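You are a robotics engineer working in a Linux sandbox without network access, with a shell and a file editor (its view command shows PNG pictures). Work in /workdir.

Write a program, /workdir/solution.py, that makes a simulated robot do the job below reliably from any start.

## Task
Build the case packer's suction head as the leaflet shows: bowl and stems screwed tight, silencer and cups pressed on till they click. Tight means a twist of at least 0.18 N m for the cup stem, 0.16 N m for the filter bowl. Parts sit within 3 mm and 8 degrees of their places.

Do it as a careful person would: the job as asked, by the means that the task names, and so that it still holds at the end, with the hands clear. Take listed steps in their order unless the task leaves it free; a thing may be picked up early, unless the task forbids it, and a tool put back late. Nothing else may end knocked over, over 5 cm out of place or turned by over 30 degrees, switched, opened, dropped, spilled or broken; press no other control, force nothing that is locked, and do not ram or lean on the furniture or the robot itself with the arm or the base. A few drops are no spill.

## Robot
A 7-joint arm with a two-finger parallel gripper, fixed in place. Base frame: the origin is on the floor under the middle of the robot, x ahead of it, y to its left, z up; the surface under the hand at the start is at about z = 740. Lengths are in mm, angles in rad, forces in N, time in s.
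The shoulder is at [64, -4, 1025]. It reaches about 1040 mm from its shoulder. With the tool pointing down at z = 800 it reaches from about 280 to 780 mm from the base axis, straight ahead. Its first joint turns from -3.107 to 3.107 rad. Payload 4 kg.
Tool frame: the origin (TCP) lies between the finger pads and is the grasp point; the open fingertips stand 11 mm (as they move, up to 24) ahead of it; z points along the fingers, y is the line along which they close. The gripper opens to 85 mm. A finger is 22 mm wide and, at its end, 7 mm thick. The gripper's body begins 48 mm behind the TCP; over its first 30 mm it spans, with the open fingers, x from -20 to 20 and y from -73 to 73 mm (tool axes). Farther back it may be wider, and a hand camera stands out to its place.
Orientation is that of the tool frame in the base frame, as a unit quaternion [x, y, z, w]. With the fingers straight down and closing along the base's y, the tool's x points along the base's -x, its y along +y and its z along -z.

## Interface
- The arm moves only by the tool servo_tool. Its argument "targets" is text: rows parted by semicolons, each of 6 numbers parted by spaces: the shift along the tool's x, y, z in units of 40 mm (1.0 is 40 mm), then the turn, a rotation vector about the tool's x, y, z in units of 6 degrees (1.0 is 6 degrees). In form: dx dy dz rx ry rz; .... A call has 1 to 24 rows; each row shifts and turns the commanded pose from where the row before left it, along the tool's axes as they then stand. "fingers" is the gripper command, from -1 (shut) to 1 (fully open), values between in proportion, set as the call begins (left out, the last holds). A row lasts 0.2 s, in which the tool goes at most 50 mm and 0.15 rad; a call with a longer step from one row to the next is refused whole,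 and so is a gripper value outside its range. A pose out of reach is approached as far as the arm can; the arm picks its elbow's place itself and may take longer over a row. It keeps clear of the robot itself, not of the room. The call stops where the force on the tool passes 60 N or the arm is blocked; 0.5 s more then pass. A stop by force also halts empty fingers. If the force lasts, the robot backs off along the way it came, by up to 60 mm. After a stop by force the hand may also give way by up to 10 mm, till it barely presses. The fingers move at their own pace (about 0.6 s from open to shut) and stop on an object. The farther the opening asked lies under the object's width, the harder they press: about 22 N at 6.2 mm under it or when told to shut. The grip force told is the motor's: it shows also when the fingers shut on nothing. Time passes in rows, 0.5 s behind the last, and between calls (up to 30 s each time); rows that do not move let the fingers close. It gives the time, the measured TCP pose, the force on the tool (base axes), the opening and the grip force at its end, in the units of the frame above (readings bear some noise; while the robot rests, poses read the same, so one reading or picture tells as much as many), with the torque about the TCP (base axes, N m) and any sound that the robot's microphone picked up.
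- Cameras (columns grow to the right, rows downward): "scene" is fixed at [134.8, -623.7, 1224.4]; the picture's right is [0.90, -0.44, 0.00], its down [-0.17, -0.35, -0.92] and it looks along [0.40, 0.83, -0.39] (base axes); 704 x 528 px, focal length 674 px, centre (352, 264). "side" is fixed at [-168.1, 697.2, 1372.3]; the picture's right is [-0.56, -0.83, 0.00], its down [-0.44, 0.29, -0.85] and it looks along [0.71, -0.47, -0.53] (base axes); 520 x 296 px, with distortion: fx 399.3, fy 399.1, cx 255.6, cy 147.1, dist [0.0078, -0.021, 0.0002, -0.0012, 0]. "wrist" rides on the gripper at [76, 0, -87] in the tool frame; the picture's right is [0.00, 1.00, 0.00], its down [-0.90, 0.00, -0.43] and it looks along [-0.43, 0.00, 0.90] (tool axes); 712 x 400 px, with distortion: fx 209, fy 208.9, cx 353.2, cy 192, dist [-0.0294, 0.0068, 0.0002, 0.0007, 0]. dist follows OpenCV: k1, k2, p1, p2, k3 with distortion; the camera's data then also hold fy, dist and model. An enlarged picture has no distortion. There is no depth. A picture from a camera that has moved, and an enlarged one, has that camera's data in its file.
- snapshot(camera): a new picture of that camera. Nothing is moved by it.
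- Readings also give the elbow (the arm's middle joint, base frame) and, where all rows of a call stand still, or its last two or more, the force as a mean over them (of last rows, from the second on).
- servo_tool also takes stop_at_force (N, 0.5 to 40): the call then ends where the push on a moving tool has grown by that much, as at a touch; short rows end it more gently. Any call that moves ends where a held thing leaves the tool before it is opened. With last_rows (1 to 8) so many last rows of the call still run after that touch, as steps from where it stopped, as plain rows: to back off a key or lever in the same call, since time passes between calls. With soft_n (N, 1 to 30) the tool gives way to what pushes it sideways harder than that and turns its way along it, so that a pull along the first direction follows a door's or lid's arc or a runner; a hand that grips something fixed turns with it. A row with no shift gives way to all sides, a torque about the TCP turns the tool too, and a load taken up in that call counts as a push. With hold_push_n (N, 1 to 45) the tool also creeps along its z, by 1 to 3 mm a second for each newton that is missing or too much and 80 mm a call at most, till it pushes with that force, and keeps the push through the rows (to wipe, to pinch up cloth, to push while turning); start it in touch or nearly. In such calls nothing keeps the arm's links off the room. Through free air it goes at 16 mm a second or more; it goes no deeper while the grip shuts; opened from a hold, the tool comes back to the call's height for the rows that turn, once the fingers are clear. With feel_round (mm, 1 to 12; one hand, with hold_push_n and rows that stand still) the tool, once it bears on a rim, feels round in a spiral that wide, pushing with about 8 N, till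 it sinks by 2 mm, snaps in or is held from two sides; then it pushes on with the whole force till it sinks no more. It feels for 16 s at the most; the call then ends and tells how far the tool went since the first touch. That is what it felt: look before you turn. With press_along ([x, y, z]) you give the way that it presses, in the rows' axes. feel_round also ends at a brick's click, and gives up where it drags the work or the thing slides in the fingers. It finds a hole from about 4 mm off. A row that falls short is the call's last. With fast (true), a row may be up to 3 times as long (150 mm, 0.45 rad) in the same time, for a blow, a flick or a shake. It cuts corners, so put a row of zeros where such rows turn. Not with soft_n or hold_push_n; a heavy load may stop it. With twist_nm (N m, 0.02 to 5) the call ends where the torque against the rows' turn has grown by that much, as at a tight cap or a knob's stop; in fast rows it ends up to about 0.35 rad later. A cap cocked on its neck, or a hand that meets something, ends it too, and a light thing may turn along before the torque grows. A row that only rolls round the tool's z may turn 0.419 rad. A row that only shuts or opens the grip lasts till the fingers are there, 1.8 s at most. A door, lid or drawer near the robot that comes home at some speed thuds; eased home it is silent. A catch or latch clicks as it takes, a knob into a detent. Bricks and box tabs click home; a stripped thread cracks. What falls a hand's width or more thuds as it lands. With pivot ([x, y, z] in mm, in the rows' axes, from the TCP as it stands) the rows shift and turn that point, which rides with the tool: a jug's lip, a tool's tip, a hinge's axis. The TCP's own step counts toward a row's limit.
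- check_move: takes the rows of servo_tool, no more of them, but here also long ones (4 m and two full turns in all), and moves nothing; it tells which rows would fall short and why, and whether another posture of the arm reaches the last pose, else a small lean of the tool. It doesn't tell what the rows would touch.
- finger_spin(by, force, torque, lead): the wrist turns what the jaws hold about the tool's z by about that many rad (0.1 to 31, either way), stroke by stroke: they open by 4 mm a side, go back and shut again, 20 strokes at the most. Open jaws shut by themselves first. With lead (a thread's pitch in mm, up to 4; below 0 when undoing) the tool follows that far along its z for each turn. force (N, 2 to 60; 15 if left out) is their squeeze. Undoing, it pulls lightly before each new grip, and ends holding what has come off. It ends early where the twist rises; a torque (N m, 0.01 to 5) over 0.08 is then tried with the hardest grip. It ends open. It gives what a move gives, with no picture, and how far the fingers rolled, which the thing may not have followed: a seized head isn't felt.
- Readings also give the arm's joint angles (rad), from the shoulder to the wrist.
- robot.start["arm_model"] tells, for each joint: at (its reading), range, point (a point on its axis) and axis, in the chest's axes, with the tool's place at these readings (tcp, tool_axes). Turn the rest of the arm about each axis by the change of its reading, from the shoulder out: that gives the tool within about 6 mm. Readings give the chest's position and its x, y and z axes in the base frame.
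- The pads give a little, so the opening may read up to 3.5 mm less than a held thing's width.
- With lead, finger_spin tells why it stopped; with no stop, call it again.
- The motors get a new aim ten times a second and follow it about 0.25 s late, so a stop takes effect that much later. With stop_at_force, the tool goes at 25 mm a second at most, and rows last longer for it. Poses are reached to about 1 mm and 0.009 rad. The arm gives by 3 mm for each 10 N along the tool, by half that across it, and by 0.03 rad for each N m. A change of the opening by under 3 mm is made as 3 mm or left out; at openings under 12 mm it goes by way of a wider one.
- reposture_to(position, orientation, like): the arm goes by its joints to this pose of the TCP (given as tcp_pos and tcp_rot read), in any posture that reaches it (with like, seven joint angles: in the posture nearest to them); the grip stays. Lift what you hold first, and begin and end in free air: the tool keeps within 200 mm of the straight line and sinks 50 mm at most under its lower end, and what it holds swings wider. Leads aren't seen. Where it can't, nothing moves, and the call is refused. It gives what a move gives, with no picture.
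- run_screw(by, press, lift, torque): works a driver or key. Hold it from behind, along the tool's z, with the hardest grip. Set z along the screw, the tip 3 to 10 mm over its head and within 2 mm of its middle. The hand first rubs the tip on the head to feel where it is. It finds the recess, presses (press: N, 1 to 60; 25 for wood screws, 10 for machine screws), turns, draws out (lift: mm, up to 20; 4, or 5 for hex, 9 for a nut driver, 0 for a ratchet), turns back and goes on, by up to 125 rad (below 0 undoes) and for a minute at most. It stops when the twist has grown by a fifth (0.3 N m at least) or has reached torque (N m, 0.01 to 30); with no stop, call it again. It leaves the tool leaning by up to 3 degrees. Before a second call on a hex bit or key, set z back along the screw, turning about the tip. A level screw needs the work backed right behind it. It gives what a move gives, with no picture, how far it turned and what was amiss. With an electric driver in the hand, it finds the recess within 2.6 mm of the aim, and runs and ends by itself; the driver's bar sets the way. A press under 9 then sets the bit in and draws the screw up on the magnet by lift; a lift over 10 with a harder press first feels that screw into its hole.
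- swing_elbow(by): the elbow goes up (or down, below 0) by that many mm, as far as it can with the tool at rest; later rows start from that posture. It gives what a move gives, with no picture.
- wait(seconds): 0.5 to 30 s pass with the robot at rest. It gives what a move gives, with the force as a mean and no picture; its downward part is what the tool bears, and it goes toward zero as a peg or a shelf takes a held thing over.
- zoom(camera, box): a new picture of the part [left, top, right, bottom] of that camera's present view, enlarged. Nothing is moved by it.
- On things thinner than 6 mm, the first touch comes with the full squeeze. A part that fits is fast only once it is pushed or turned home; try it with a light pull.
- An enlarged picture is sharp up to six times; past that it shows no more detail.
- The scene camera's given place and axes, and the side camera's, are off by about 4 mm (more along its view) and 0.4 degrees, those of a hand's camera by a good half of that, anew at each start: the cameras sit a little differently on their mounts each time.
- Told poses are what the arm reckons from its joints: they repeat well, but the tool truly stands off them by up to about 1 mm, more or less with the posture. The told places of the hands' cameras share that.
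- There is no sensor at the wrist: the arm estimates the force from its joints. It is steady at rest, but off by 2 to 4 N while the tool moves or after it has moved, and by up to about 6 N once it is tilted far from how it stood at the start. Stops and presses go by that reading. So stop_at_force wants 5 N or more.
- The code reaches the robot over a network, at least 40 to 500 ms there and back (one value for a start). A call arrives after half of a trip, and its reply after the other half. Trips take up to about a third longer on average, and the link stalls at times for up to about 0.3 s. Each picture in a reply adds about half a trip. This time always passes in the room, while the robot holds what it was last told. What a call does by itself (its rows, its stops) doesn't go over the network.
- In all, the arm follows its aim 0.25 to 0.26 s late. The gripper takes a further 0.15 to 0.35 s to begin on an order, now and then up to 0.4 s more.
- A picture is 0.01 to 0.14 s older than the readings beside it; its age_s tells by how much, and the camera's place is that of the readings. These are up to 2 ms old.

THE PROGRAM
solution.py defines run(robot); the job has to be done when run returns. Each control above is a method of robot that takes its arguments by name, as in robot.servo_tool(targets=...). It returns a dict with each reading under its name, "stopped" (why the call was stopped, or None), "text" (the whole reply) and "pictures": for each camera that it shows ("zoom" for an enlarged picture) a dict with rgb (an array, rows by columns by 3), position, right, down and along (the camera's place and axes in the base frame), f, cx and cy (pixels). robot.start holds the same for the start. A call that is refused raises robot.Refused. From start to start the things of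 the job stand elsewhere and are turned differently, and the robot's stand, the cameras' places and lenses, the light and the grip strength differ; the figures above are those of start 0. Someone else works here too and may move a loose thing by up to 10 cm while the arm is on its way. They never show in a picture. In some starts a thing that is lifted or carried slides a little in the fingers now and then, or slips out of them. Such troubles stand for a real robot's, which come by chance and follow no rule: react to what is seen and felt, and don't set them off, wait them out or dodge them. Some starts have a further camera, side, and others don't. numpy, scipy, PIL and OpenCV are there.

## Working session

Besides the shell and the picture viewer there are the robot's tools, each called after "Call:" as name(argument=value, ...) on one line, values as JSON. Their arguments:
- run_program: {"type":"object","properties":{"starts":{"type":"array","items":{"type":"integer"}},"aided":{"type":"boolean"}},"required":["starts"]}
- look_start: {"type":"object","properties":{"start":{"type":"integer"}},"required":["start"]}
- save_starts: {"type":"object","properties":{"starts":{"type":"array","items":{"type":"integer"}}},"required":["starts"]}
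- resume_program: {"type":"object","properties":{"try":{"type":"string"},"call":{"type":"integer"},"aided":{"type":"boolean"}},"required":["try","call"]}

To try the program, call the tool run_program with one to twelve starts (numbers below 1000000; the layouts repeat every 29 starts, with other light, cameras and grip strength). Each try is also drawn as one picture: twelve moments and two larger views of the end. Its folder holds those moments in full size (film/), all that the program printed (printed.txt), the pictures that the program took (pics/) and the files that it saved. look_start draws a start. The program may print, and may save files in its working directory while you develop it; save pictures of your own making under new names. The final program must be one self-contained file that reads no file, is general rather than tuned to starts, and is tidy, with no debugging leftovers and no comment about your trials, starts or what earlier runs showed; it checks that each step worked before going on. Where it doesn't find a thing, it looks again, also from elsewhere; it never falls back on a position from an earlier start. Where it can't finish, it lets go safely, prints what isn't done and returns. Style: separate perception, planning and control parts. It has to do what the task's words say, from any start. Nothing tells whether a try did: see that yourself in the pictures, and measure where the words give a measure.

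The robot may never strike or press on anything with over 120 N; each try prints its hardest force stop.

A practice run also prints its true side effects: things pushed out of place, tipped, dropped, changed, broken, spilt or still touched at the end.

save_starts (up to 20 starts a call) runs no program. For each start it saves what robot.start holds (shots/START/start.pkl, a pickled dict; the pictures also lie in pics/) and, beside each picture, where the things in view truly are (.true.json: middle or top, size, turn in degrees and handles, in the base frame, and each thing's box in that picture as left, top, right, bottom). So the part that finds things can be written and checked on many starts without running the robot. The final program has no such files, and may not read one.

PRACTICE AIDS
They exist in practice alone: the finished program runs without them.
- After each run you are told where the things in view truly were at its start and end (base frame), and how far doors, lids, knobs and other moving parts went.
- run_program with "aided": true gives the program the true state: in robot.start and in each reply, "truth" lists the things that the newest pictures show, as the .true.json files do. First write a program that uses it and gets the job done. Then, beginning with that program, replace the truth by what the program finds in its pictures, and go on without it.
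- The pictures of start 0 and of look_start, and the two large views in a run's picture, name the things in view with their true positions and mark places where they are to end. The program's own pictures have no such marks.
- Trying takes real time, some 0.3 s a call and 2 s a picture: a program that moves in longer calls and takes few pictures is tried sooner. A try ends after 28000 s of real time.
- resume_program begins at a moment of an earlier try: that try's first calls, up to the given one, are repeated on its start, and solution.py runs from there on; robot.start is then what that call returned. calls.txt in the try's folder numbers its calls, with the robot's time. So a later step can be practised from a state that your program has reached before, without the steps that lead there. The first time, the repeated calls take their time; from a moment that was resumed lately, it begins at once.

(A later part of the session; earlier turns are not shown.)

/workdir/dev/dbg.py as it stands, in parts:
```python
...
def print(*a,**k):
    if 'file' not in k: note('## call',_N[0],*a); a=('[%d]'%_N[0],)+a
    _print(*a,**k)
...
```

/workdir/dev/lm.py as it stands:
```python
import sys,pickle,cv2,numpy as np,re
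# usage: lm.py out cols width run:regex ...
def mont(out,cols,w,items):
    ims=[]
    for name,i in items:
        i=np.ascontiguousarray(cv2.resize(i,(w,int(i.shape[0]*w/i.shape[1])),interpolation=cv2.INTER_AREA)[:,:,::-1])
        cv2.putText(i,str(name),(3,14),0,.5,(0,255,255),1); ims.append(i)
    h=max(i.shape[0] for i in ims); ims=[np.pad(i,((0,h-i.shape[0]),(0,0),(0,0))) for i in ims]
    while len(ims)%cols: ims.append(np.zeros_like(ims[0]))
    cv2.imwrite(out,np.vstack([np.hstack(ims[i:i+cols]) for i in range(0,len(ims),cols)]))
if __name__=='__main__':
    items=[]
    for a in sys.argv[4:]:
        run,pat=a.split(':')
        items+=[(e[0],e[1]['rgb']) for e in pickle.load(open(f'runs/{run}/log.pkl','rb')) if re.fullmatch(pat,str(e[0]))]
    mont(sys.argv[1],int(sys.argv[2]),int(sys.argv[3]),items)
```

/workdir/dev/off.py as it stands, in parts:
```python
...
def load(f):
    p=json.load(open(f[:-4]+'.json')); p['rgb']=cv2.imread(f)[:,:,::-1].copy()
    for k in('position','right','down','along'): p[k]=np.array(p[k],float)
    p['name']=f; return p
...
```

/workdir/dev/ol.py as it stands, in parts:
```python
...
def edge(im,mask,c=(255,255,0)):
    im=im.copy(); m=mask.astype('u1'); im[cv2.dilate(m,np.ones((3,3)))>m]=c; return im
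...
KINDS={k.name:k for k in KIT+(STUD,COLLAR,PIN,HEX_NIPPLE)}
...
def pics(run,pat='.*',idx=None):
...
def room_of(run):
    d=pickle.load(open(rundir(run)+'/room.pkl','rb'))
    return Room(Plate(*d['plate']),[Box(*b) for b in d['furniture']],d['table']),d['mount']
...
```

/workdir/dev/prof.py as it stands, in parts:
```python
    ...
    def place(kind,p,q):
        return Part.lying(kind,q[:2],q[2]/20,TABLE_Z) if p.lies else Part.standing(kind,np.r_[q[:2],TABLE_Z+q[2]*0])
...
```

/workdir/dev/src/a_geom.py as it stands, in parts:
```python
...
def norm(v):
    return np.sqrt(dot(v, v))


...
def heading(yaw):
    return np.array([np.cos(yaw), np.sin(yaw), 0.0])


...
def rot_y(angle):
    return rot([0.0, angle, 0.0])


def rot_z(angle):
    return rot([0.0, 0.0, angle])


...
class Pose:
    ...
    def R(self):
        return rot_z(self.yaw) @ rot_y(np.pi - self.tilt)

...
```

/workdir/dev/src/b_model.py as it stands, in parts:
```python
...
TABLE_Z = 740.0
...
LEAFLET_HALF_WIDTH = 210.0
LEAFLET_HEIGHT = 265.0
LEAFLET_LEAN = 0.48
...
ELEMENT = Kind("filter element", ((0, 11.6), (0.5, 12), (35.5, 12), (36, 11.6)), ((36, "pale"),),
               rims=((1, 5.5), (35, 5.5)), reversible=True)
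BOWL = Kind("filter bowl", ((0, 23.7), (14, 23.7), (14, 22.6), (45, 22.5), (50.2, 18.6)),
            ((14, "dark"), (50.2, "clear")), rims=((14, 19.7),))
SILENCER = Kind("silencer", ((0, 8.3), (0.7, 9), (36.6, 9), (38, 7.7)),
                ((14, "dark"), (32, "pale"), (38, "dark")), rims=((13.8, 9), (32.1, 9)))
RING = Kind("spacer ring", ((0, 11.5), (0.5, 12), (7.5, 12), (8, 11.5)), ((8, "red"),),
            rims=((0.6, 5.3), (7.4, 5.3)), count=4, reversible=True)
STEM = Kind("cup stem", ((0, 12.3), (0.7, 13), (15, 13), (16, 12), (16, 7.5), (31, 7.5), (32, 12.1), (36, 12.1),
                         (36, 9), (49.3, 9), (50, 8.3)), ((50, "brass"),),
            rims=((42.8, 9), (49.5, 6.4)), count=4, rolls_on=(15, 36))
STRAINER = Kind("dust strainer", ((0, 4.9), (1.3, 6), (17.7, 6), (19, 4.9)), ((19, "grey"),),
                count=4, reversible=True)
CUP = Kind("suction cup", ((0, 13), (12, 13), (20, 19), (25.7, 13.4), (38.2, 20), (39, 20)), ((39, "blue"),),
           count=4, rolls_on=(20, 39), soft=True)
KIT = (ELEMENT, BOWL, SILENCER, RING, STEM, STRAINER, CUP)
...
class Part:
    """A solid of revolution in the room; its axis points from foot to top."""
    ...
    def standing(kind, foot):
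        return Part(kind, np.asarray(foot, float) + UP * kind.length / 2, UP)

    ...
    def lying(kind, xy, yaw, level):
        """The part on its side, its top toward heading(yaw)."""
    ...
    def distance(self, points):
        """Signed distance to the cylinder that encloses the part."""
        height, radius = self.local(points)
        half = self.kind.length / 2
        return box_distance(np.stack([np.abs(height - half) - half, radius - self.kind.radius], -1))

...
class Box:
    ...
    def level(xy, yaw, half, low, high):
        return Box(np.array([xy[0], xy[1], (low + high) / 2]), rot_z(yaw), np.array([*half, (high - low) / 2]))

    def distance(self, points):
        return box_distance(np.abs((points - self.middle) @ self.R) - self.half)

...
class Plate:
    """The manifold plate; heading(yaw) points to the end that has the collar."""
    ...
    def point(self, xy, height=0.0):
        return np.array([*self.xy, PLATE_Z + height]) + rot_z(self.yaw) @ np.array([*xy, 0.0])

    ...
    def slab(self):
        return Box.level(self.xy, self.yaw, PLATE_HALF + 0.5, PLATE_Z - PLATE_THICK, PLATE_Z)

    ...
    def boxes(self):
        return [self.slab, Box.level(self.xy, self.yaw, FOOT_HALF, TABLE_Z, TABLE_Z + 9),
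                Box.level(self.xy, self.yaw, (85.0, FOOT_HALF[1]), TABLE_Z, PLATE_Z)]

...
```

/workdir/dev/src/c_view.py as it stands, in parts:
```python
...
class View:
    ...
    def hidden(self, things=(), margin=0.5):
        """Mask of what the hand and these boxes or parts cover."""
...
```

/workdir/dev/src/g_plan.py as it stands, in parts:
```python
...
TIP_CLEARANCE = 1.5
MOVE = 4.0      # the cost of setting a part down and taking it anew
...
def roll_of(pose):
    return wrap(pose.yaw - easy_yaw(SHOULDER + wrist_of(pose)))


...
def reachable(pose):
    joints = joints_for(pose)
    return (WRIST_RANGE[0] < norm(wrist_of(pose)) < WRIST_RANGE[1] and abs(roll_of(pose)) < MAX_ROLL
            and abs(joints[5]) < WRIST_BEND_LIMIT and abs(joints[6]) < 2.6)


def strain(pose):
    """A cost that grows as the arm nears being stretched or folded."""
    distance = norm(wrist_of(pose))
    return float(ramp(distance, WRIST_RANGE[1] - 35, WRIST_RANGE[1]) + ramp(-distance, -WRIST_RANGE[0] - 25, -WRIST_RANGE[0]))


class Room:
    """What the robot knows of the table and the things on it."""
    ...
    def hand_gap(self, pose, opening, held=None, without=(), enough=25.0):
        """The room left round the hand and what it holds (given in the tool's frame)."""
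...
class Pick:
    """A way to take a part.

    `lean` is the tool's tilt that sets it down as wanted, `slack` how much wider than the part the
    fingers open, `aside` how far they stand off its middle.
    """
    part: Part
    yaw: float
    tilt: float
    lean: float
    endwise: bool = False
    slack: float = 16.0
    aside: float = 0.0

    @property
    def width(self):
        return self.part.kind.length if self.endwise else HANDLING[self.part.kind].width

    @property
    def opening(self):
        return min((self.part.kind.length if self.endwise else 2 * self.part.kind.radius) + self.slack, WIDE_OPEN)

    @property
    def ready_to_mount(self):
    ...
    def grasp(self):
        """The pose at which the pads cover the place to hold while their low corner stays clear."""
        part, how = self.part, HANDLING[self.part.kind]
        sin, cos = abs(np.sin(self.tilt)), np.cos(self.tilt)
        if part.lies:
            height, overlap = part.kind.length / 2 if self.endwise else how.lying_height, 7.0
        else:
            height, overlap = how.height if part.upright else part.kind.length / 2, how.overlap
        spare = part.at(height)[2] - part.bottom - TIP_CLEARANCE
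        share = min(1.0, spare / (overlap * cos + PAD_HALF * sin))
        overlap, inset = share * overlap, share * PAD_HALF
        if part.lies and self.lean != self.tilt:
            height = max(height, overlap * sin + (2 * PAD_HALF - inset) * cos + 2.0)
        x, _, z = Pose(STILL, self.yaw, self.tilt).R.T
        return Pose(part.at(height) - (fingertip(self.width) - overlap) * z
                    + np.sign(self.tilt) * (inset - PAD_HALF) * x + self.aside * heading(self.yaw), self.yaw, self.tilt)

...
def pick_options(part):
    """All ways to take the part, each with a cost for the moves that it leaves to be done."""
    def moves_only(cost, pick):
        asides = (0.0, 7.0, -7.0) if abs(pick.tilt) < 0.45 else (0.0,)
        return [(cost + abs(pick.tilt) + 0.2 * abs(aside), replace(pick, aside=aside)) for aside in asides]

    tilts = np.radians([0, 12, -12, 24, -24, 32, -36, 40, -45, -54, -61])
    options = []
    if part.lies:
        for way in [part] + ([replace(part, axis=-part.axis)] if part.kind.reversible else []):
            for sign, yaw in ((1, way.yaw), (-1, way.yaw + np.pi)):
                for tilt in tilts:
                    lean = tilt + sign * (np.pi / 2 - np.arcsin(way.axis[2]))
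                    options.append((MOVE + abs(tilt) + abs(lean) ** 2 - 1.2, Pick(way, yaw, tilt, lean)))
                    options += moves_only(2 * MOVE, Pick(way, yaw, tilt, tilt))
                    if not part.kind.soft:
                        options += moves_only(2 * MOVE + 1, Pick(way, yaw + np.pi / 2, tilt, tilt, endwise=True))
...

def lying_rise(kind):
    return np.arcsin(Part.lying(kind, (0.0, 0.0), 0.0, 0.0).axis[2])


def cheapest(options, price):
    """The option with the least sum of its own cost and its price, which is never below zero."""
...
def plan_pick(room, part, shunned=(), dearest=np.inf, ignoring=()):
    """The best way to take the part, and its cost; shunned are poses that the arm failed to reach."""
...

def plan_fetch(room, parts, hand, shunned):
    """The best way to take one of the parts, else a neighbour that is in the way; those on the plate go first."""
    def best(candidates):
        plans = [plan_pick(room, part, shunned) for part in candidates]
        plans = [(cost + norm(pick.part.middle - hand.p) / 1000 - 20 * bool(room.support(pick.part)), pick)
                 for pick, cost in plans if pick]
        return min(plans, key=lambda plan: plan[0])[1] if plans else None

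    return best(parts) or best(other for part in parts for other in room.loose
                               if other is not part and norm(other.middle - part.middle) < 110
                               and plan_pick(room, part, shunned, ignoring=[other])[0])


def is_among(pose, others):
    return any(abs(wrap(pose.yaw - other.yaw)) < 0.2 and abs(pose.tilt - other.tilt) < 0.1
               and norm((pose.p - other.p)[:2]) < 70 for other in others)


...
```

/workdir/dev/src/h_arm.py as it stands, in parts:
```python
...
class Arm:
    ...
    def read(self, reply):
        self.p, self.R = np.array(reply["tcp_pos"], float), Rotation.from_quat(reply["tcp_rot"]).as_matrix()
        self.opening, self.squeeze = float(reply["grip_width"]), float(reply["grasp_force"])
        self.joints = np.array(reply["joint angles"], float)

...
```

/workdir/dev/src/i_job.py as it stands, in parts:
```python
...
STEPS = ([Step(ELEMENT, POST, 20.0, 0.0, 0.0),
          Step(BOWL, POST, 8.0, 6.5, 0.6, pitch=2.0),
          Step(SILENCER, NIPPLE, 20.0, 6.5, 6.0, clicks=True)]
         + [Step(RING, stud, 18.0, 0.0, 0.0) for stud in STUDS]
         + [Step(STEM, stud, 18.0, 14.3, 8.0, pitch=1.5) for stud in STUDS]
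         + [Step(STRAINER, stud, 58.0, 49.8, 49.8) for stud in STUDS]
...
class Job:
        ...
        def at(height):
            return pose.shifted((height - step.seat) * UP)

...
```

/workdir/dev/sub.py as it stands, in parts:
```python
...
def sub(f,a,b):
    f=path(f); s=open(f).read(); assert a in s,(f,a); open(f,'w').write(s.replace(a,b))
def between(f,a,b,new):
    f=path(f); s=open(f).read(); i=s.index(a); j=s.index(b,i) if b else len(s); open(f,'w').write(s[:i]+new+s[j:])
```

```bash
cd /workdir; cat dev/dbg.py dev/lg.sh dev/pv.py dev/ol.py dev/build.sh; ls runs/024_start8; cat runs/024_start8/printed.txt | tail -20; dev/lg.sh 024_start8 180 260 | grep -v "^ fit" | cut -c1-200 | head -120
```

```text
# ---------------- development only ----------------
import pickle, time, traceback
_L=open('log.txt','w'); _PICS=[]; _T0=time.time(); _N=[0]
np.set_printoptions(precision=2,suppress=True,linewidth=200)
def note(*a): print(*a,file=_L); _L.flush()
def _brief(r):
    t=r['text'].split('\n')
    s=' | '.join(l[:150] for l in t if not l.startswith(('elbow','chest','joints allow','tcp_rot','mean','picture','truth')))
    for x,y in (('contact_force','F'),('wrist_torque','T'),('tcp_pos: ',''),('grip_width','w'),('grasp_force','g'),('clock: ',''),('joint angles','q')): s=s.replace(x,y)
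    return s
_call=Arm.call
def _logged(self,tool,**k):
    import inspect
    who='<'.join(f.function for f in inspect.stack(0)[1:7] if f.function not in('run_rows','follow','_w','work_through','run','mount','_v','look_at','look','<module>','_run_code','feel_along','<genexpr>','<lambda>'))
    _N[0]+=1
    try: r=_call(self,tool,**k)
    except Setback as e: note(_N[0],tool,who,'REFUSED',e); raise
    if 'tcp_pos' in r: self.reply=r
    a={x:(round(y,2) if isinstance(y,float) else y) for x,y in k.items() if x not in('targets','camera','like','orientation','position')}
    if 'targets' in k: a['n']=k['targets'].count(';')+1
    if tool in('zoom','snapshot'):
        pic=dict(next(iter(r['pictures'].values()))); pic['rgb']=cv2.imencode('.png',pic['rgb'])[1]
        _PICS.append(dict(name=who,pic=pic,p=self.pose.p,R=self.R,w=self.opening,mount=self.mount.copy(),bias=self.camera_bias,truth=r.get('truth'),fits=[],n=_N[0]))
        note(_N[0],tool,who,'pic',len(_PICS)-1,r.get('heard') or '')
    else: note(_N[0],tool[:5],who,a,_brief(r))
    return r
Arm.call=_logged
_fit=fit_part
def fit_part(view,part,freedoms,hidden):
    f=_fit(view,part,freedoms,hidden)
    d=f.part.middle-part.middle
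    note('   fit',part.kind.name,len(freedoms),'at',f.part.middle,'d_tool',view.pose.R.T@d,'turn %.1f match %.2f seen %.2f'%(np.degrees(np.arccos(np.clip(f.part.axis@part.axis,-1,1))),f.match,f.seen))
    _PICS[-1]['fits'].append((part.kind.name,len(freedoms),part.middle,part.axis,f.part.middle,f.part.axis,f.match))
    return f
def _wrap(owner,name,show):
    g=getattr(owner,name) if owner else globals()[name]
    def _w(*a,**k):
        t=time.time(); r=g(*a,**k); note('  ',name,show(r,*a),'(%.1fs)'%(time.time()-t)); return r
    setattr(owner,name,_w) if owner else globals().__setitem__(name,_w)
_pt=lambda p:'%s %s %s'%(p.kind.name.split()[-1],p.middle.round(),'up' if p.upright else 'yaw%.0f'%np.degrees(p.yaw) if p.lies else 'INV')
_wrap(None,'adjust_plate',lambda r,*a:(r[0].xy,round(np.degrees(r[0].yaw),2),r[1] if len(a[0])>1 else '',round(r[2],2)))
_wrap(None,'site_offset',lambda r,*a:r)
_wrap(Job,'update_parts',lambda r,s,*a:'; '.join(map(_pt,s.room.loose)))
_wrap(Job,'choose',lambda k,*a:'%s roll %.0f tilt %.0f lean %.0f end %d slack %d aside %d'%(_pt(k.part),np.degrees(roll_of(k.grasp)),np.degrees(k.tilt),np.degrees(k.lean),k.endwise,k.slack,k.aside))
_wrap(Job,'measure_held',lambda r,s,*a:'%s held %s %s'%(r,s.held.middle,s.held.axis))
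_wrap(Job,'examine',lambda r,s,st,*a:r and 'rise %.1f'%(r.foot[2]-PLATE_Z-st.seat))
_wrap(None,'find_on_plate',lambda r,*a:r and _pt(r))
_wrap(Job,'lower',lambda r,s,*a:'foot %.1f'%s.foot_height())
_wrap(Job,'nudge',lambda r,s,*a:r)
_wrap(Job,'work_through',lambda r,s,st:'DONE %s %s t=%.0f real=%.0f'%(st.kind.name,st.site,s.arm.reply['clock'],time.time()-_T0))
_print=print
def print(*a,**k):
    if 'file' not in k: note('## call',_N[0],*a); a=('[%d]'%_N[0],)+a
    _print(*a,**k)
def run(robot):
    if 'wrist' not in robot.start.get('pictures',{}) or robot.start.get('clock',1)>0:
        r=robot.wait(seconds=1.0); r['pictures']=robot.snapshot(camera='wrist')['pictures']; robot.start=r
    job=Job(robot)
    try: (globals().get('experiment') or Job.run)(job)
    except Exception: print(traceback.format_exc()[-900:])
    finally:
        pickle.dump(_PICS,open('pics.pkl','wb'))
        if job.room: pickle.dump(dict(plate=(job.room.plate.xy,job.room.plate.yaw),mount=job.arm.mount,furniture=[(b.middle,b.R,b.half) for b in job.room.furniture],table=job.room.table),open('room.pkl','wb'))
        _print('real %.0f s, cpu %.0f s'%(time.time()-_T0,time.process_time()))
#!/bin/bash
# lg.sh run from to [width]  (call numbers)
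awk -v a=$2 -v b=$3 '/^[0-9]+ /{n=$1} n>=a&&n<=b' /workdir/runs/$1*/log.txt | sed -E 's/ \| q: \[[^]]*\]//; s/np.float64//g; s/array//g; s/np.(True|False)_/\1/g; s/<<module>//; s/<_run_code//; s/travel<travel/travel/; s/ \| T: \[[^]]*\]//; s/(<[a-z_]+)(<[a-z_]+)+/\1/; s/ \([0-9.]+s\)$//; s/: the force on the tool changed.*/ FORCE/; s/.stop_at_force./saf/; s/suction |spacer |filter |dust |cup (stem)/\1/; s/  +/ /g; s/, / /g' | cut -c1-${4:-170}
# usage: pv.py run cols width (regex | i,j,k) [raw] -> /tmp/m.png
exec(open('/workdir/dev/ol.py').read())
import os
if os.path.exists('/tmp/m.png'): os.remove('/tmp/m.png')
run,cols,w,sel=sys.argv[1],int(sys.argv[2]),int(sys.argv[3]),sys.argv[4]
vs=pics(run,idx=[int(x) for x in sel.split(',')]) if re.fullmatch(r'[\d,]+',sel) else pics(run,sel)
out=[]
for v in vs:
    im=v.rgb.copy()
    if len(sys.argv)<6:
        for f,c in zip(v.fits,[(255,255,0),(255,0,255),(0,255,0),(255,128,0)]*3): overlay(v,[f[1]],im,c)
    out.append((v.name+' '+' '.join('%.2f'%f[2] for f in v.fits),im))
mont('/tmp/m.png',cols,w,out); print(len(out))
# offline loader: exec the program's sections
import sys,pickle,glob,json,re,time; sys.path.insert(0,'/workdir/dev')
for _f in sorted(glob.glob('/workdir/dev/src/*.py')): exec(compile(open(_f).read(),_f,'exec'))
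from lm import mont
np.set_printoptions(precision=2,suppress=True,linewidth=170)
def pose_of(p,R):
    yaw=np.arctan2(-R[0,1],R[1,1]); z=R[:,2]; return Pose(np.array(p,float),yaw,np.arctan2(z@heading(yaw),-z[2]))
def views(run,pat='.*',mount=np.zeros(6)):
    out=[]
    for e in pickle.load(open(glob.glob(f'/workdir/runs/{run}*/log.pkl')[0],'rb')):
        if re.fullmatch(pat,str(e[0])):
            v=View(e[1],pose_of(e[2],e[3]),e[4],mount); v.name=e[0]; out.append(v)
    return out
def edge(im,mask,c=(255,255,0)):
    im=im.copy(); m=mask.astype('u1'); im[cv2.dilate(m,np.ones((3,3)))>m]=c; return im
def dots(im,uv,c=(255,255,0),r=.8):
    for u in np.reshape(uv,(-1,2)):
        if abs(u).max()<3000: cv2.circle(im,tuple((u*16).astype(int).tolist()),int(r*16),c,-1,cv2.LINE_AA,4)
    return im
KINDS={k.name:k for k in KIT+(STUD,COLLAR,PIN,HEX_NIPPLE)}
def rundir(run): return sorted(glob.glob(f'/workdir/runs/{run}*'))[0]
@lru_cache(None)
def bias(run):
    P=pickle.load(open(rundir(run)+'/pics.pkl','rb'))
    if 'bias' in P[0]: return P[0]['bias']
    if int(run[:3])<20: return 0
    st=pickle.load(open('/workdir/shots/%s/start.pkl'%rundir(run).split('start')[-1],'rb'))
    return np.array(st['pictures']['wrist']['position'])-st['tcp_pos']-Rotation.from_quat(st['tcp_rot']).as_matrix()@CAMERA_IN_TOOL
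def pics(run,pat='.*',idx=None):
    out=[]
    for i,e in enumerate(pickle.load(open(rundir(run)+'/pics.pkl','rb'))):
        if (idx is None or i in idx) and re.search(pat,e['name']):
            pic=dict(e['pic']); pic['rgb']=cv2.imdecode(pic['rgb'],1); pic['position']=np.array(pic['position'])-bias(run)
            v=View(pic,pose_of(e['p'],e['R']),e['w'],e['mount']); v.name='%d c%d %s'%(i,e['n'],e['name'][8:30]); v.e=e; v.i=i
            v.fits=[(Part(KINDS[f[0]],f[2],f[3]),Part(KINDS[f[0]],f[4],f[5]),f[6],f[1]) for f in e['fits']]
            out.append(v)
    return out
def room_of(run):
    d=pickle.load(open(rundir(run)+'/room.pkl','rb'))
    return Room(Plate(*d['plate']),[Box(*b) for b in d['furniture']],d['table']),d['mount']
def overlay(v,parts,im=None,c=(255,255,0),r=.8):
    im=v.rgb.copy() if im is None else im
    for p in parts: dots(im,v.project(outline(p,v)[0]),c,r)
    return im
def crop(v,im,pts,m=20,k=None):
    uv=v.project(pts); lo=np.maximum(uv.min(0)-m,0).astype(int); hi=np.minimum(uv.max(0)+m,v.size).astype(int)
    return im[lo[1]:hi[1],lo[0]:hi[0]]
#!/bin/bash
cd /workdir; cat dev/src/*.py "$@" > solution.py; python3 -m py_compile solution.py && python3 -m pyflakes solution.py 2>/dev/null; wc -l solution.py
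calls.txt
film
film.png
log.txt
pics
pics.pkl
printed.txt
room.pkl
solution.py
[225] Stopped: no spacer ring was found within reach.
[227] Not mounted: spacer ring, cup stem, cup stem, cup stem, cup stem, dust strainer, dust strainer, dust strainer, dust strainer, suction cup, suction cup, suction cup, suction cup.
real 615 s, cpu 80 s
180 servo travel<look_from {'fingers': 1.0 'n': 8} 446.3 | [686.4 120.3 979.7] | F: [-0.4 0.0 -1.8] | w: 85.1 | g: 0.0
181 snapshot look_from<choose pic 59 
182 servo travel<look_from {'fingers': 1.0 'n': 7} 449.1 | [686.5 -121.5 979.3] | F: [-0.6 0.2 -0.7] | w: 85.1 | g: 0.1
183 snapshot look_from<choose pic 60 
184 servo travel<look_from {'fingers': 1.0 'n': 7} 451.8 | [603.6 -347.5 978.6] | F: [-0.2 1.6 -1.3] | w: 85.1 | g: 0.1
185 snapshot look_from<choose pic 61 
186 servo travel<look_from {'fingers': 1.0 'n': 7} 454.6 | [449.8 -533.6 979.1] | F: [0.3 -0.6 -1.9] | w: 85.1 | g: 0.1
187 snapshot look_from<choose pic 62 
 update_parts cup [ 479. -172. 759.] up; cup [ 351. -258. 760.] up; cup [ 754. -323. 760.] up; stem [704. 292. 753.] yaw80; stem [767. 162. 753.] yaw-80; ring [723. 94. 7
188 servo travel<view_plate {'fingers': 1.0 'n': 17} 468.3 | [645.2 26.1 935.6] | F: [0.3 -0.4 -0.4] | w: 85.1 | g: 0.1
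189 zoom view_plate<search_plate pic 63 
190 servo travel<view_plate {'fingers': 1.0 'n': 14} 472.3 | [597.8 -1.6 936.4] | F: [-0.9 -0.4 -0.3] | w: 85.1 | g: 0.1
191 zoom view_plate<search_plate pic 64 
192 servo travel<view_plate {'fingers': 1.0 'n': 13} 476.1 | [644.0 -24.6 936.1] | F: [0.0 -0.9 -1.5] | w: 85.1 | g: 0.1
193 zoom view_plate<search_plate pic 65 
 find_on_plate None
194 servo travel<look_from {'fingers': 1.0 'n': 22} 500.4 | [233.6 -243.8 1011.6] | F: [1.5 -1.3 -0.7] | w: 85.1 | g: 0.0
195 snapshot look_from<choose pic 66 
196 servo travel<look_from {'fingers': 1.0 'n': 6} 502.9 | [322.9 -89.1 1011.3] | F: [1.2 -1.1 -1.0] | w: 85.1 | g: 0.1
197 snapshot look_from<choose pic 67 
198 servo travel<look_from {'fingers': 1.0 'n': 6} 505.3 | [323.6 89.0 1011.8] | F: [0.1 -1.1 -2.3] | w: 85.1 | g: 0.0
199 snapshot look_from<choose pic 68 
200 servo travel<look_from {'fingers': 1.0 'n': 6} 507.8 | [232.2 242.9 1011.7] | F: [0.8 0.7 -1.4] | w: 85.1 | g: 0.0
201 snapshot look_from<choose pic 69 
202 servo travel<look_from {'fingers': 1.0 'n': 7} 510.6 | [274.3 466.1 991.2] | F: [0.2 -2.3 -1.3] | w: 85.1 | g: 0.1
203 snapshot look_from<choose pic 70 
204 servo travel<look_from {'fingers': 1.0 'n': 6} 513.0 | [417.6 344.0 991.0] | F: [0.6 0.0 -2.4] | w: 85.1 | g: 0.1
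205 snapshot look_from<choose pic 71 
206 servo travel<look_from {'fingers': 1.0 'n': 7} 515.6 | [508.3 182.0 992.6] | F: [1.4 -0.8 -1.4] | w: 85.1 | g: 0.1
207 snapshot look_from<choose pic 72 
208 servo travel<look_from {'fingers': 1.0 'n': 6} 518.1 | [541.0 0.3 991.4] | F: [0.5 -1.4 -1.2] | w: 85.1 | g: 0.0
209 snapshot look_from<choose pic 73 
210 servo travel<look_from {'fingers': 1.0 'n': 6} 520.8 | [508.6 -183.2 992.1] | F: [-0.6 -1.1 0.0] | w: 85.1 | g: 0.1
211 snapshot look_from<choose pic 74 
212 servo travel<look_from {'fingers': 1.0 'n': 6} 523.3 | [416.6 -344.7 991.8] | F: [-0.4 -2.3 -0.6] | w: 85.1 | g: 0.0
213 snapshot look_from<choose pic 75 
214 servo travel<look_from {'fingers': 1.0 'n': 6} 525.7 | [274.5 -466.3 992.2] | F: [-0.3 -0.5 -0.6] | w: 85.1 | g: 0.0
215 snapshot look_from<choose pic 76 
216 servo travel<look_from {'fingers': 1.0 'n': 9} 528.8 | [569.4 -476.0 977.0] | F: [-0.2 -0.7 -0.5] | w: 85.1 | g: 0.2
217 snapshot look_from<choose pic 77 
218 servo travel<look_from {'fingers': 1.0 'n': 7} 531.6 | [696.0 -252.2 975.8] | F: [-0.1 0.1 -0.1] | w: 85.1 | g: 0.1
219 snapshot look_from<choose pic 78 
220 servo travel<look_from {'fingers': 1.0 'n': 7} 534.4 | [742.5 0.1 975.4] | F: [1.0 0.1 0.1] | w: 85.1 | g: 0.0
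221 snapshot look_from<choose pic 79 
222 servo travel<look_from {'fingers': 1.0 'n': 8} 537.4 | [696.7 252.4 976.0] | F: [0.9 -1.3 -0.9] | w: 85.1 | g: 0.0
223 snapshot look_from<choose pic 80 
224 servo travel<look_from {'fingers': 1.0 'n': 7} 540.3 | [567.4 474.8 975.9] | F: [1.4 -0.3 -0.7] | w: 85.1 | g: 0.0
225 snapshot look_from<choose pic 81 
 update_parts cup [ 481. -174. 759.] up; cup [ 352. -258. 760.] up; cup [ 756. -324. 760.] up; stem [671. 180. 753.] yaw180; stem [703. 294. 753.] yaw80; cup [ 636. -200.
## call 225 Stopped: no ring was found within reach.
226 servo withdraw {'n': 1} 548.2 | [567.6 474.5 976.0] | F: [1.4 -0.2 -0.6] | w: 85.1 | g: 0.2
227 servo withdraw {'n': 1} 549.1 | [551.6 458.9 999.5] | F: [0.3 -1.4 -2.3] | w: 85.1 | g: 0.1
## call 227 Not mounted: ring cup stem cup stem cup stem cup stem dust strainer dust strainer dust strainer dust strainer suction cup suction cup suction cup suction cup.
```

```bash
cd /workdir; grep -a "update_parts" runs/024_start8/log.txt | cut -c1-1100 | tail -1; cat > /tmp/a.py <<'E'
exec(open('/workdir/dev/ol.py').read())
room,mount=room_of('024_start8')
print(room.plate.xy,np.degrees(room.plate.yaw))
for b in room.furniture: print(b.middle,b.half,np.degrees(np.arctan2(b.R[1,1],b.R[0,1]))-90)
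vs=pics('024_start8',idx=[59,60,78,79,80])
out=[]
for v in vs:
    im=v.rgb.copy()
    im=edge(im,v.hidden(room.furniture[:1],0))
    out.append((v.name,im))
mont('/tmp/m.png',2,712,out)
E
python3 /tmp/a.py
```

```text
   update_parts cup [ 481. -174.  759.] up; cup [ 352. -258.  760.] up; cup [ 756. -324.  760.] up; stem [671. 180. 753.] yaw180; stem [703. 294. 753.] yaw80; cup [ 636. -200.  760.] up; stem [587. 436. 753.] yaw0; strainer [ 736. -230.  749.] up; strainer [ 451. -322.  750.] up; stem [772. 163. 753.] yaw-80; strainer [ 511. -317.  750.] up; strainer [724.   1. 750.] up; ring [723.  94. 744.] up (2.7s)
[644.35   0.43] 90.89015640410317
[924.76 -49.67 860.03] [ 30.   214.   149.38] -3.5
[941.79 -50.72 746.  ] [110. 214.   6.] -3.5
[981.72 -53.16 820.  ] [ 70. 214.  80.] -3.5
```

View /tmp/m.png

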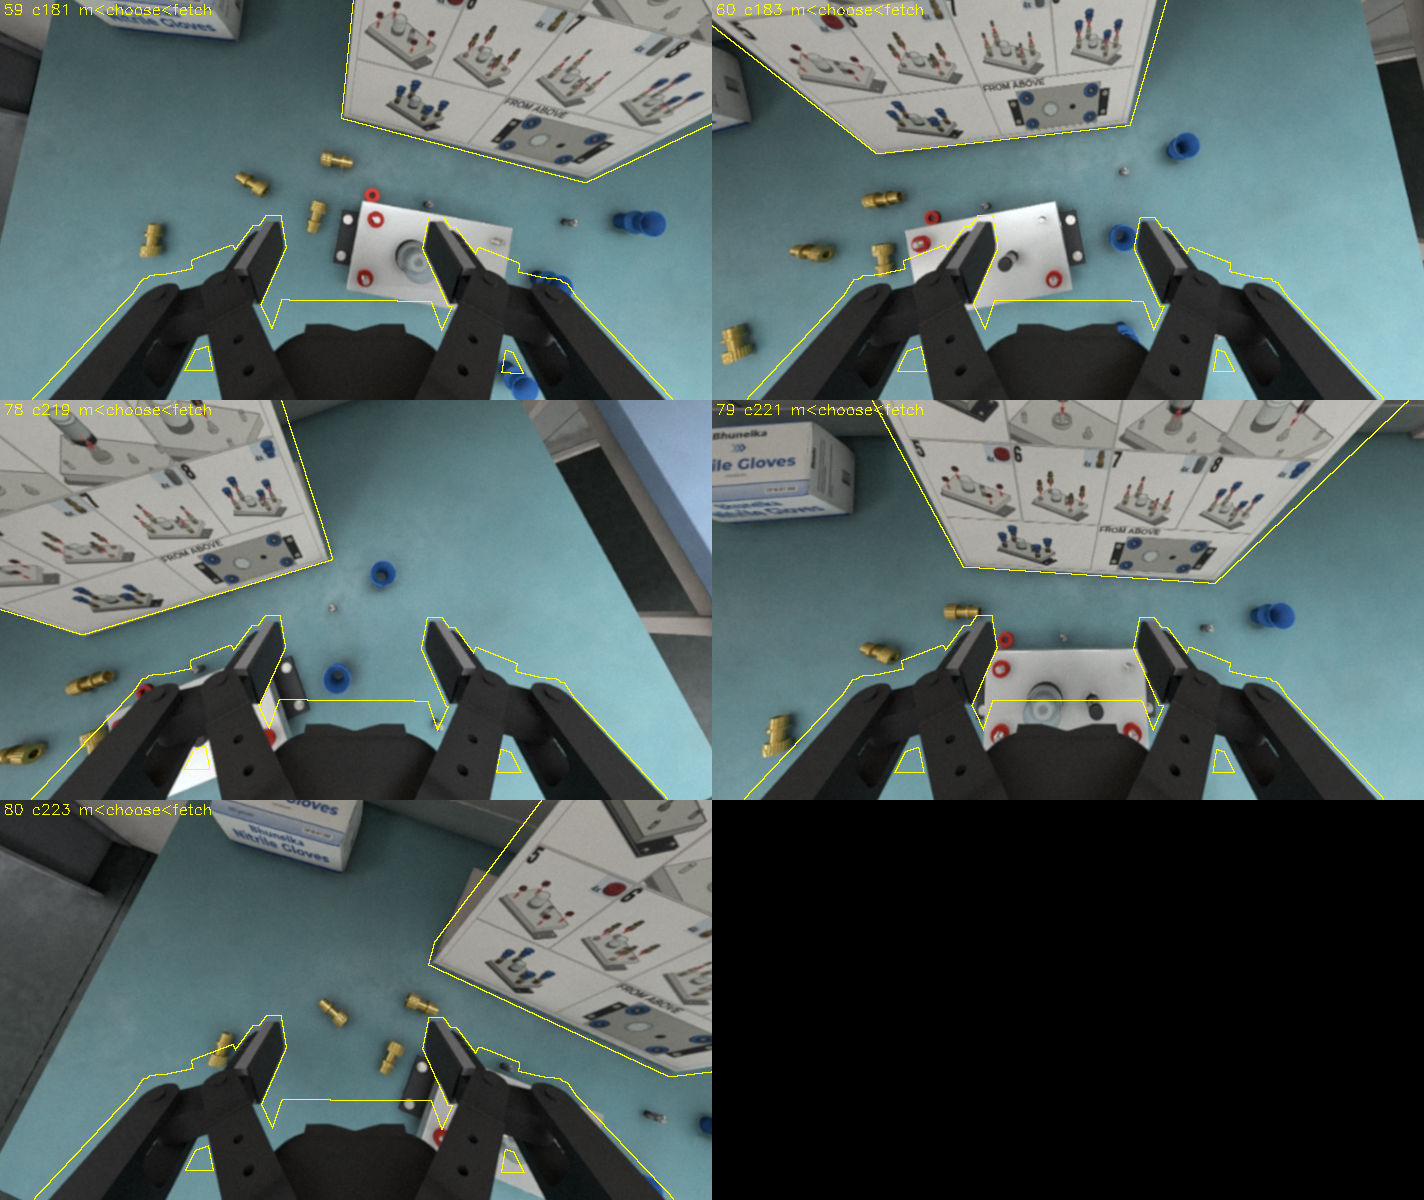

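```bash
cd /workdir; ls dev; cat > /tmp/b.py <<'E'
exec(open('/workdir/dev/ol.py').read())
import os
for s in range(20):
    fs=sorted(glob.glob(f'shots/{s}/pics/*.true.json')+glob.glob(f'shots/{s}/*.true.json'))
    if s==0: print(fs); print(open(fs[0]).read()[:900])
E
python3 /tmp/b.py; cat runs/024_start8/calls.txt | head -3
```

```text
base.py
build.sh
dbg.py
e1.py
e2.py
e3.py
e4.py
e5.py
e6.py
e7.py
e8.py
e9.py
lg.sh
lm.py
m1.py
m2.py
m3.py
mkstate.py
mont.py
off.py
ol.py
prof.py
pv.py
s1.py
src
src_bak1
src_bak2
state.py
sub.py
t1.py
t2.py
t3.py
t4.py
t5.py
t6.py
t7.py
x1.py
x2.py
x3.py
['shots/0/pics/000_scene.true.json', 'shots/0/pics/000_side.true.json', 'shots/0/pics/000_wrist.true.json']
{"time_s": 0.0, "things": [{"name": "spacer ring", "centre": [504.0, 530.0, 744.0], "size": [24.0, 23.0, 8.0], "yaw": 94.0, "tilt": 0, "foot_top_z": [740.0, 748.0], "box": [253, 244, 266, 252]}, {"name": "dust strainer", "centre": [684.0, -193.0, 749.0], "size": [12.0, 12.0, 19.0], "yaw": 37.0, "tilt": 0, "foot_top_z": [740.0, 759.0], "box": [610, 423, 623, 442]}, {"name": "spacer ring", "centre": [644.0, 424.0, 744.0], "size": [24.0, 23.0, 8.0], "yaw": -30.0, "tilt": 0, "foot_top_z": [740.0, 748.0], "box": [343, 251, 355, 260]}, {"name": "dust strainer", "centre": [495.0, 246.0, 749.0], "size": [12.0, 12.0, 19.0], "yaw": 87.0, "tilt": 0, "foot_top_z": [740.0, 759.0], "box": [308, 300, 316, 314]}, {"name": "spacer ring", "centre": [485.0, 349.0, 744.0], "size": [24.0, 23.0, 8.0], "yaw": 152.0, "tilt": 0, "foot_top_z": [740.0, 748.0], "box": [276, 281, 291, 291]}, {"name": "dust strainer"
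1 3.7 s servo_tool
2 4.0 s snapshot
3 5.9 s servo_tool
```

```bash
cd /workdir; cat > dev/lay.py <<'E'
# true layouts 0..19 (union over cameras)
def layout(s):
    things=[]
    for f in sorted(glob.glob(f'/workdir/shots/{s}/pics/*.true.json')):
        for t in json.load(open(f))['things']:
            if not any(t['name']==u['name'] and norm(np.subtract(t.get('centre',[0,0,0]),u.get('centre',[0,0,0])))<3 for u in things): things.append(t)
    return things
E
cat > /tmp/b.py <<'E'
exec(open('/workdir/dev/ol.py').read()); exec(open('/workdir/dev/lay.py').read())
import collections
print(collections.Counter(t['name'] for s in range(20) for t in layout(s)))
for r in sorted(glob.glob('runs/024_*'))+sorted(glob.glob('runs/020_start[0-5]')):
    s=int(r.split('start')[1]); 
    room,_=room_of(r.split('/')[1]+('' ))
    room=Room(Plate(*pickle.load(open(r+'/room.pkl','rb'))['plate']),[],None)
    out=[]
    for t in layout(s):
        if t['name'] in KINDS:
            c=np.array(t['centre']); l=rot_z(-room.plate.yaw)@(c-room.plate.point((0,0)))
            d=room.plate.slab.distance(np.array([c[0],c[1],780.0]))
            if d<45: out.append('%s(%.0f,%.0f)d%.0f'%(t['name'].split()[-1],l[0],l[1],d))
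    print(s,room.plate.xy.round(),round(np.degrees(room.plate.yaw)),' '.join(out))
E
python3 /tmp/b.py
```

```text
Counter({'cup stem': 80, 'spacer ring': 77, 'dust strainer': 74, 'suction cup': 68, 'filter element': 20, 'filter bowl': 1})
10 [596.  99.] 90 strainer(-113,80)d14
11 [595.   0.] 90 ring(76,85)d19 strainer(-56,-110)d44
12 [594. -50.] 90 stem(141,-97)d43
13 [645.   0.] 90 strainer(-134,97)d38 strainer(-76,79)d13 element(-57,-89)d23 stem(67,-98)d32
14 [594.   0.] 91 ring(109,102)d36 stem(99,-98)d32
15 [ 595. -149.] 91 ring(15,-99)d33 stem(143,-97)d44
16 [ 595. -150.] 90 strainer(-54,76)d10 stem(135,-87)d31
17 [595. 200.] 91 ring(-38,92)d26 element(8,-90)d24
6 [596.   0.] 91 
7 [ 645. -150.] 91 
8 [644.   0.] 91 ring(94,-79)d13 element(45,-96)d30
9 [ 595. -150.] 90 ring(-92,102)d36 ring(128,-90)d29 stem(41,109)d43
4 [595.  -0.] 91 stem(151,-86)d44 cup(3,89)d23
5 [ 595. -201.] 91 element(113,103)d37 stem(152,-77)d42
```

```bash
cd /workdir; nproc; cat > dev/mc.py <<'E'
# Monte-Carlo: is there a pick for parts next to the plate?
exec(open('/workdir/dev/ol.py').read())
from multiprocessing import Pool
def leaflet(xy,yaw):
    foot, lean = np.array([*xy, TABLE_Z]), rot_z(yaw) @ rot_y(LEAFLET_LEAN)
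    half = np.array([30.0, LEAFLET_HALF_WIDTH + 4, LEAFLET_HEIGHT / np.cos(LEAFLET_LEAN) / 2])
    return [Box(foot + lean @ (half * (1, 0, 1) - (3, 0, 0)), lean, half),
            Box.level(xy + 110 * heading(yaw)[:2], yaw, (110, half[1]), TABLE_Z, TABLE_Z + 12),
            Box.level(xy + 150 * heading(yaw)[:2], yaw, (70, half[1]), TABLE_Z, TABLE_Z + 160)]
RMIN={ELEMENT:13,BOWL:25,SILENCER:22,RING:13,STEM:29,STRAINER:8,CUP:21}
def case(seed):
    g=np.random.default_rng(seed); kind=KIT[seed%7]
    plate=Plate(np.array([g.choice([595.,645.]),g.uniform(-200,200)]),np.radians(90+g.uniform(-1,1)))
    room=Room(plate,leaflet(plate.xy+(g.uniform(165,195),g.uniform(-50,50)),g.uniform(-.15,.15)),np.array([[250,-750],[1100,-750],[1100,750],[250,750]],np.float32))
    last=max(i for i,s in enumerate(STEPS) if s.kind is kind)
    steps=STEPS[:last+1]; steps.pop(last-g.integers(kind.count))
    room.mounted=[Part.standing(s.kind,plate.point(s.site,s.seat)) for s in steps]
    while True:
        l=g.uniform([-190,-120],[190,120]); p=plate.point(l)
        d=min(plate.slab.distance(np.r_[p[:2],780.]),plate.boxes[1].distance(np.r_[p[:2],745.]))
        if RMIN[kind]-.5<d<RMIN[kind]+12: break
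    part=Part.lying(kind,p,g.uniform(-np.pi,np.pi),TABLE_Z) if kind in(STEM,SILENCER) else Part.standing(kind,np.r_[p[:2],TABLE_Z])
    room.loose=[part]
    return room,part,l,d
def one(seed):
    room,part,l,d=case(seed); t=time.time()
    pick,c=plan_pick(room,part)
    gap=room.hand_gap(pick.grasp,pick.opening,None,[part]) if pick else -1
    return seed,part.kind.name,c,gap,room.plate.xy.round(),l.round(),round(d,1),round(np.degrees(part.yaw)),time.time()-t
if __name__=='__main__':
    n=int(sys.argv[1])
    R=Pool(int(sys.argv[2])).map(one,range(n),1)
    for k in KIT:
        r=[x for x in R if x[1]==k.name]
        print(k.name,'none %d/%d'%(sum(np.isinf(x[2]) for x in r),len(r)),'gap<1.5: %d'%sum(0<x[3]<1.5 for x in r),'t max %.1f'%max(x[-1] for x in r))
        for x in [x for x in r if np.isinf(x[2])][:8]: print('    ',x[0],*x[4:8])
E
time python3 dev/mc.py 700 $(nproc)
```

```text
2
filter element none 0/100 gap<1.5: 6 t max 1.0
filter bowl none 0/100 gap<1.5: 0 t max 1.1
silencer none 3/100 gap<1.5: 2 t max 0.8
     58 [645. 152.] [ 70. -98.] 32.0 -122
     86 [ 645. -130.] [-73. -89.] 22.8 147
     674 [645.  95.] [ 73. -95.] 28.8 122
spacer ring none 2/100 gap<1.5: 7 t max 2.1
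     388 [595. 143.] [125. -59.] 13.2 0
     633 [645. 110.] [ -4. -79.] 12.9 0
cup stem none 4/100 gap<1.5: 0 t max 0.8
     242 [645. 149.] [139. -90.] 35.5 70
     249 [645. 193.] [  89. -100.] 34.0 -50
     578 [ 645. -116.] [ 76. -96.] 29.8 58
     683 [645. 186.] [ 98. -99.] 32.7 -51
dust strainer none 9/100 gap<1.5: 8 t max 3.7
     12 [645. 179.] [-92. -75.] 8.9 0
     26 [ 645. -106.] [ 51. -79.] 13.4 0
     89 [645. 108.] [-78. -77.] 11.4 0
     243 [645. 151.] [ 42. -75.] 9.3 0
     306 [645. -80.] [  5. -79.] 13.0 0
     404 [645. -19.] [-34. -76.] 9.9 0
     565 [645.  22.] [ 12. -78.] 11.9 0
     593 [645. 147.] [ 93. -74.] 8.4 0
suction cup none 2/100 gap<1.5: 1 t max 3.0
     440 [ 595. -174.] [-64. -88.] 21.5 0
     517 [645. -45.] [-84. -87.] 20.6 0
real	2m32.457s
user	4m54.952s
sys	0m0.318s
```

```bash
cd /workdir; cat dev/sub.py; cp -r dev/src dev/src_bak3; cat > /tmp/p.py <<'E'
exec(open('/workdir/dev/sub.py').read())
sub('g','''    fingers open, `aside` how far they stand off its middle.
''','''    fingers open, `aside` how far they stand off its middle. A shallow grip uses the pads' very ends.
''')
sub('g','''    aside: float = 0.0

''','''    aside: float = 0.0
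    shallow: bool = False

''')
sub('g','''        spare = part.at(height)[2] - part.bottom - TIP_CLEARANCE
''','''        overlap = 2.5 if self.shallow else overlap
        spare = part.at(height)[2] - part.bottom - TIP_CLEARANCE
''')
sub('g','''def lying_rise(kind):''','''def tight_options(part, plate):
    """More finely graded ways to get a part out of a tight place."""
    if part.lies:
        grips = [(part.yaw + quarter * np.pi / 2 + skew, quarter % 2 == 1, abs(skew))
                 for quarter in range(0, 4, 2 if part.kind.soft else 1) for skew in np.linspace(-0.6, 0.6, 9)]
    else:
        grips = [(plate.yaw + quarter * np.pi / 2, False, 0.0) for quarter in range(4)]
    return [(3 * MOVE + abs(tilt) + 0.2 * abs(aside) + 4 * skew + shallow,
             Pick(part, yaw, tilt, tilt, endwise, 14 + (15 if endwise else 45) * skew, aside, shallow))
            for yaw, endwise, skew in grips if skew < 0.35 or not endwise
            for tilt in np.radians([0, 3, -3, 6, -6, 9, -9, 16, -16] if not part.lies else [0, 7, -7, 16, -16])
            for aside in ((0.0, 4.0, -4.0, 8.0, -8.0) if not part.lies else (0.0, 8.0, -8.0))
            for shallow in (False, True)]


def lying_rise(kind):''')
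between('g','''    options = []
    for cost, pick in pick_options(part):''','''def plan_fetch''','''    def best_of(candidates):
        options = []
        for cost, pick in candidates:
            if cost < dearest and reachable(pick.grasp) and reachable(pick.standoff):
                cost += 0.3 * abs(roll_of(pick.grasp)) + strain(pick.grasp)
                options += [(cost, pick), (cost + 0.8, replace(pick, slack=pick.slack - 8))]
        return cheapest([option for option in options if not is_among(option[1].grasp, shunned)], price)

    best = best_of(pick_options(part))
    return best if best[0] or dearest < np.inf else best_of(tight_options(part, room.plate))


''')
E
python3 /tmp/p.py; sed -n '/^def plan_pick/,/^def is_among/p' dev/src/g_plan.py; time python3 dev/mc.py 700 2
```

```text
import glob
def path(f): return glob.glob(f'/workdir/dev/src/{f}*.py')[0]
def sub(f,a,b):
    f=path(f); s=open(f).read(); assert a in s,(f,a); open(f,'w').write(s.replace(a,b))
def between(f,a,b,new):
    f=path(f); s=open(f).read(); i=s.index(a); j=s.index(b,i) if b else len(s); open(f,'w').write(s[:i]+new+s[j:])
def plan_pick(room, part, shunned=(), dearest=np.inf, ignoring=()):
    """The best way to take the part, and its cost; shunned are poses that the arm failed to reach."""
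    def price(pick):
        grasp, standoff, held = pick.grasp, pick.standoff, pick.part.into(pick.grasp)
        gap = 9.0
        for pose, carried in ((grasp, None), (standoff, held), (grasp.backed(15.0), None),
                              (standoff.shifted(20 * UP), held), (standoff.shifted(45 * UP), held)):
            gap = room.hand_gap(pose, pick.opening, carried, [part, *room.support(part), *ignoring], gap)
            if gap < 0.5:
                break
        return crowding(gap, 9.0, 0.5)

    def best_of(candidates):
        options = []
        for cost, pick in candidates:
            if cost < dearest and reachable(pick.grasp) and reachable(pick.standoff):
                cost += 0.3 * abs(roll_of(pick.grasp)) + strain(pick.grasp)
                options += [(cost, pick), (cost + 0.8, replace(pick, slack=pick.slack - 8))]
        return cheapest([option for option in options if not is_among(option[1].grasp, shunned)], price)

    best = best_of(pick_options(part))
    return best if best[0] or dearest < np.inf else best_of(tight_options(part, room.plate))


def plan_fetch(room, parts, hand, shunned):
    """The best way to take one of the parts, else a neighbour that is in the way; those on the plate go first."""
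    def best(candidates):
        plans = [plan_pick(room, part, shunned) for part in candidates]
        plans = [(cost + norm(pick.part.middle - hand.p) / 1000 - 20 * bool(room.support(pick.part)), pick)
                 for pick, cost in plans if pick]
        return min(plans, key=lambda plan: plan[0])[1] if plans else None

    return best(parts) or best(other for part in parts for other in room.loose
                               if other is not part and norm(other.middle - part.middle) < 110
                               and plan_pick(room, part, shunned, ignoring=[other])[0])


def is_among(pose, others):
filter element none 0/100 gap<1.5: 6 t max 1.2
filter bowl none 0/100 gap<1.5: 0 t max 0.6
silencer none 0/100 gap<1.5: 2 t max 3.1
spacer ring none 1/100 gap<1.5: 7 t max 2.8
     388 [595. 143.] [125. -59.] 13.2 0
cup stem none 0/100 gap<1.5: 2 t max 4.3
dust strainer none 0/100 gap<1.5: 8 t max 5.1
suction cup none 0/100 gap<1.5: 1 t max 4.3
real	2m54.665s
user	5m31.271s
sys	0m0.362s
```

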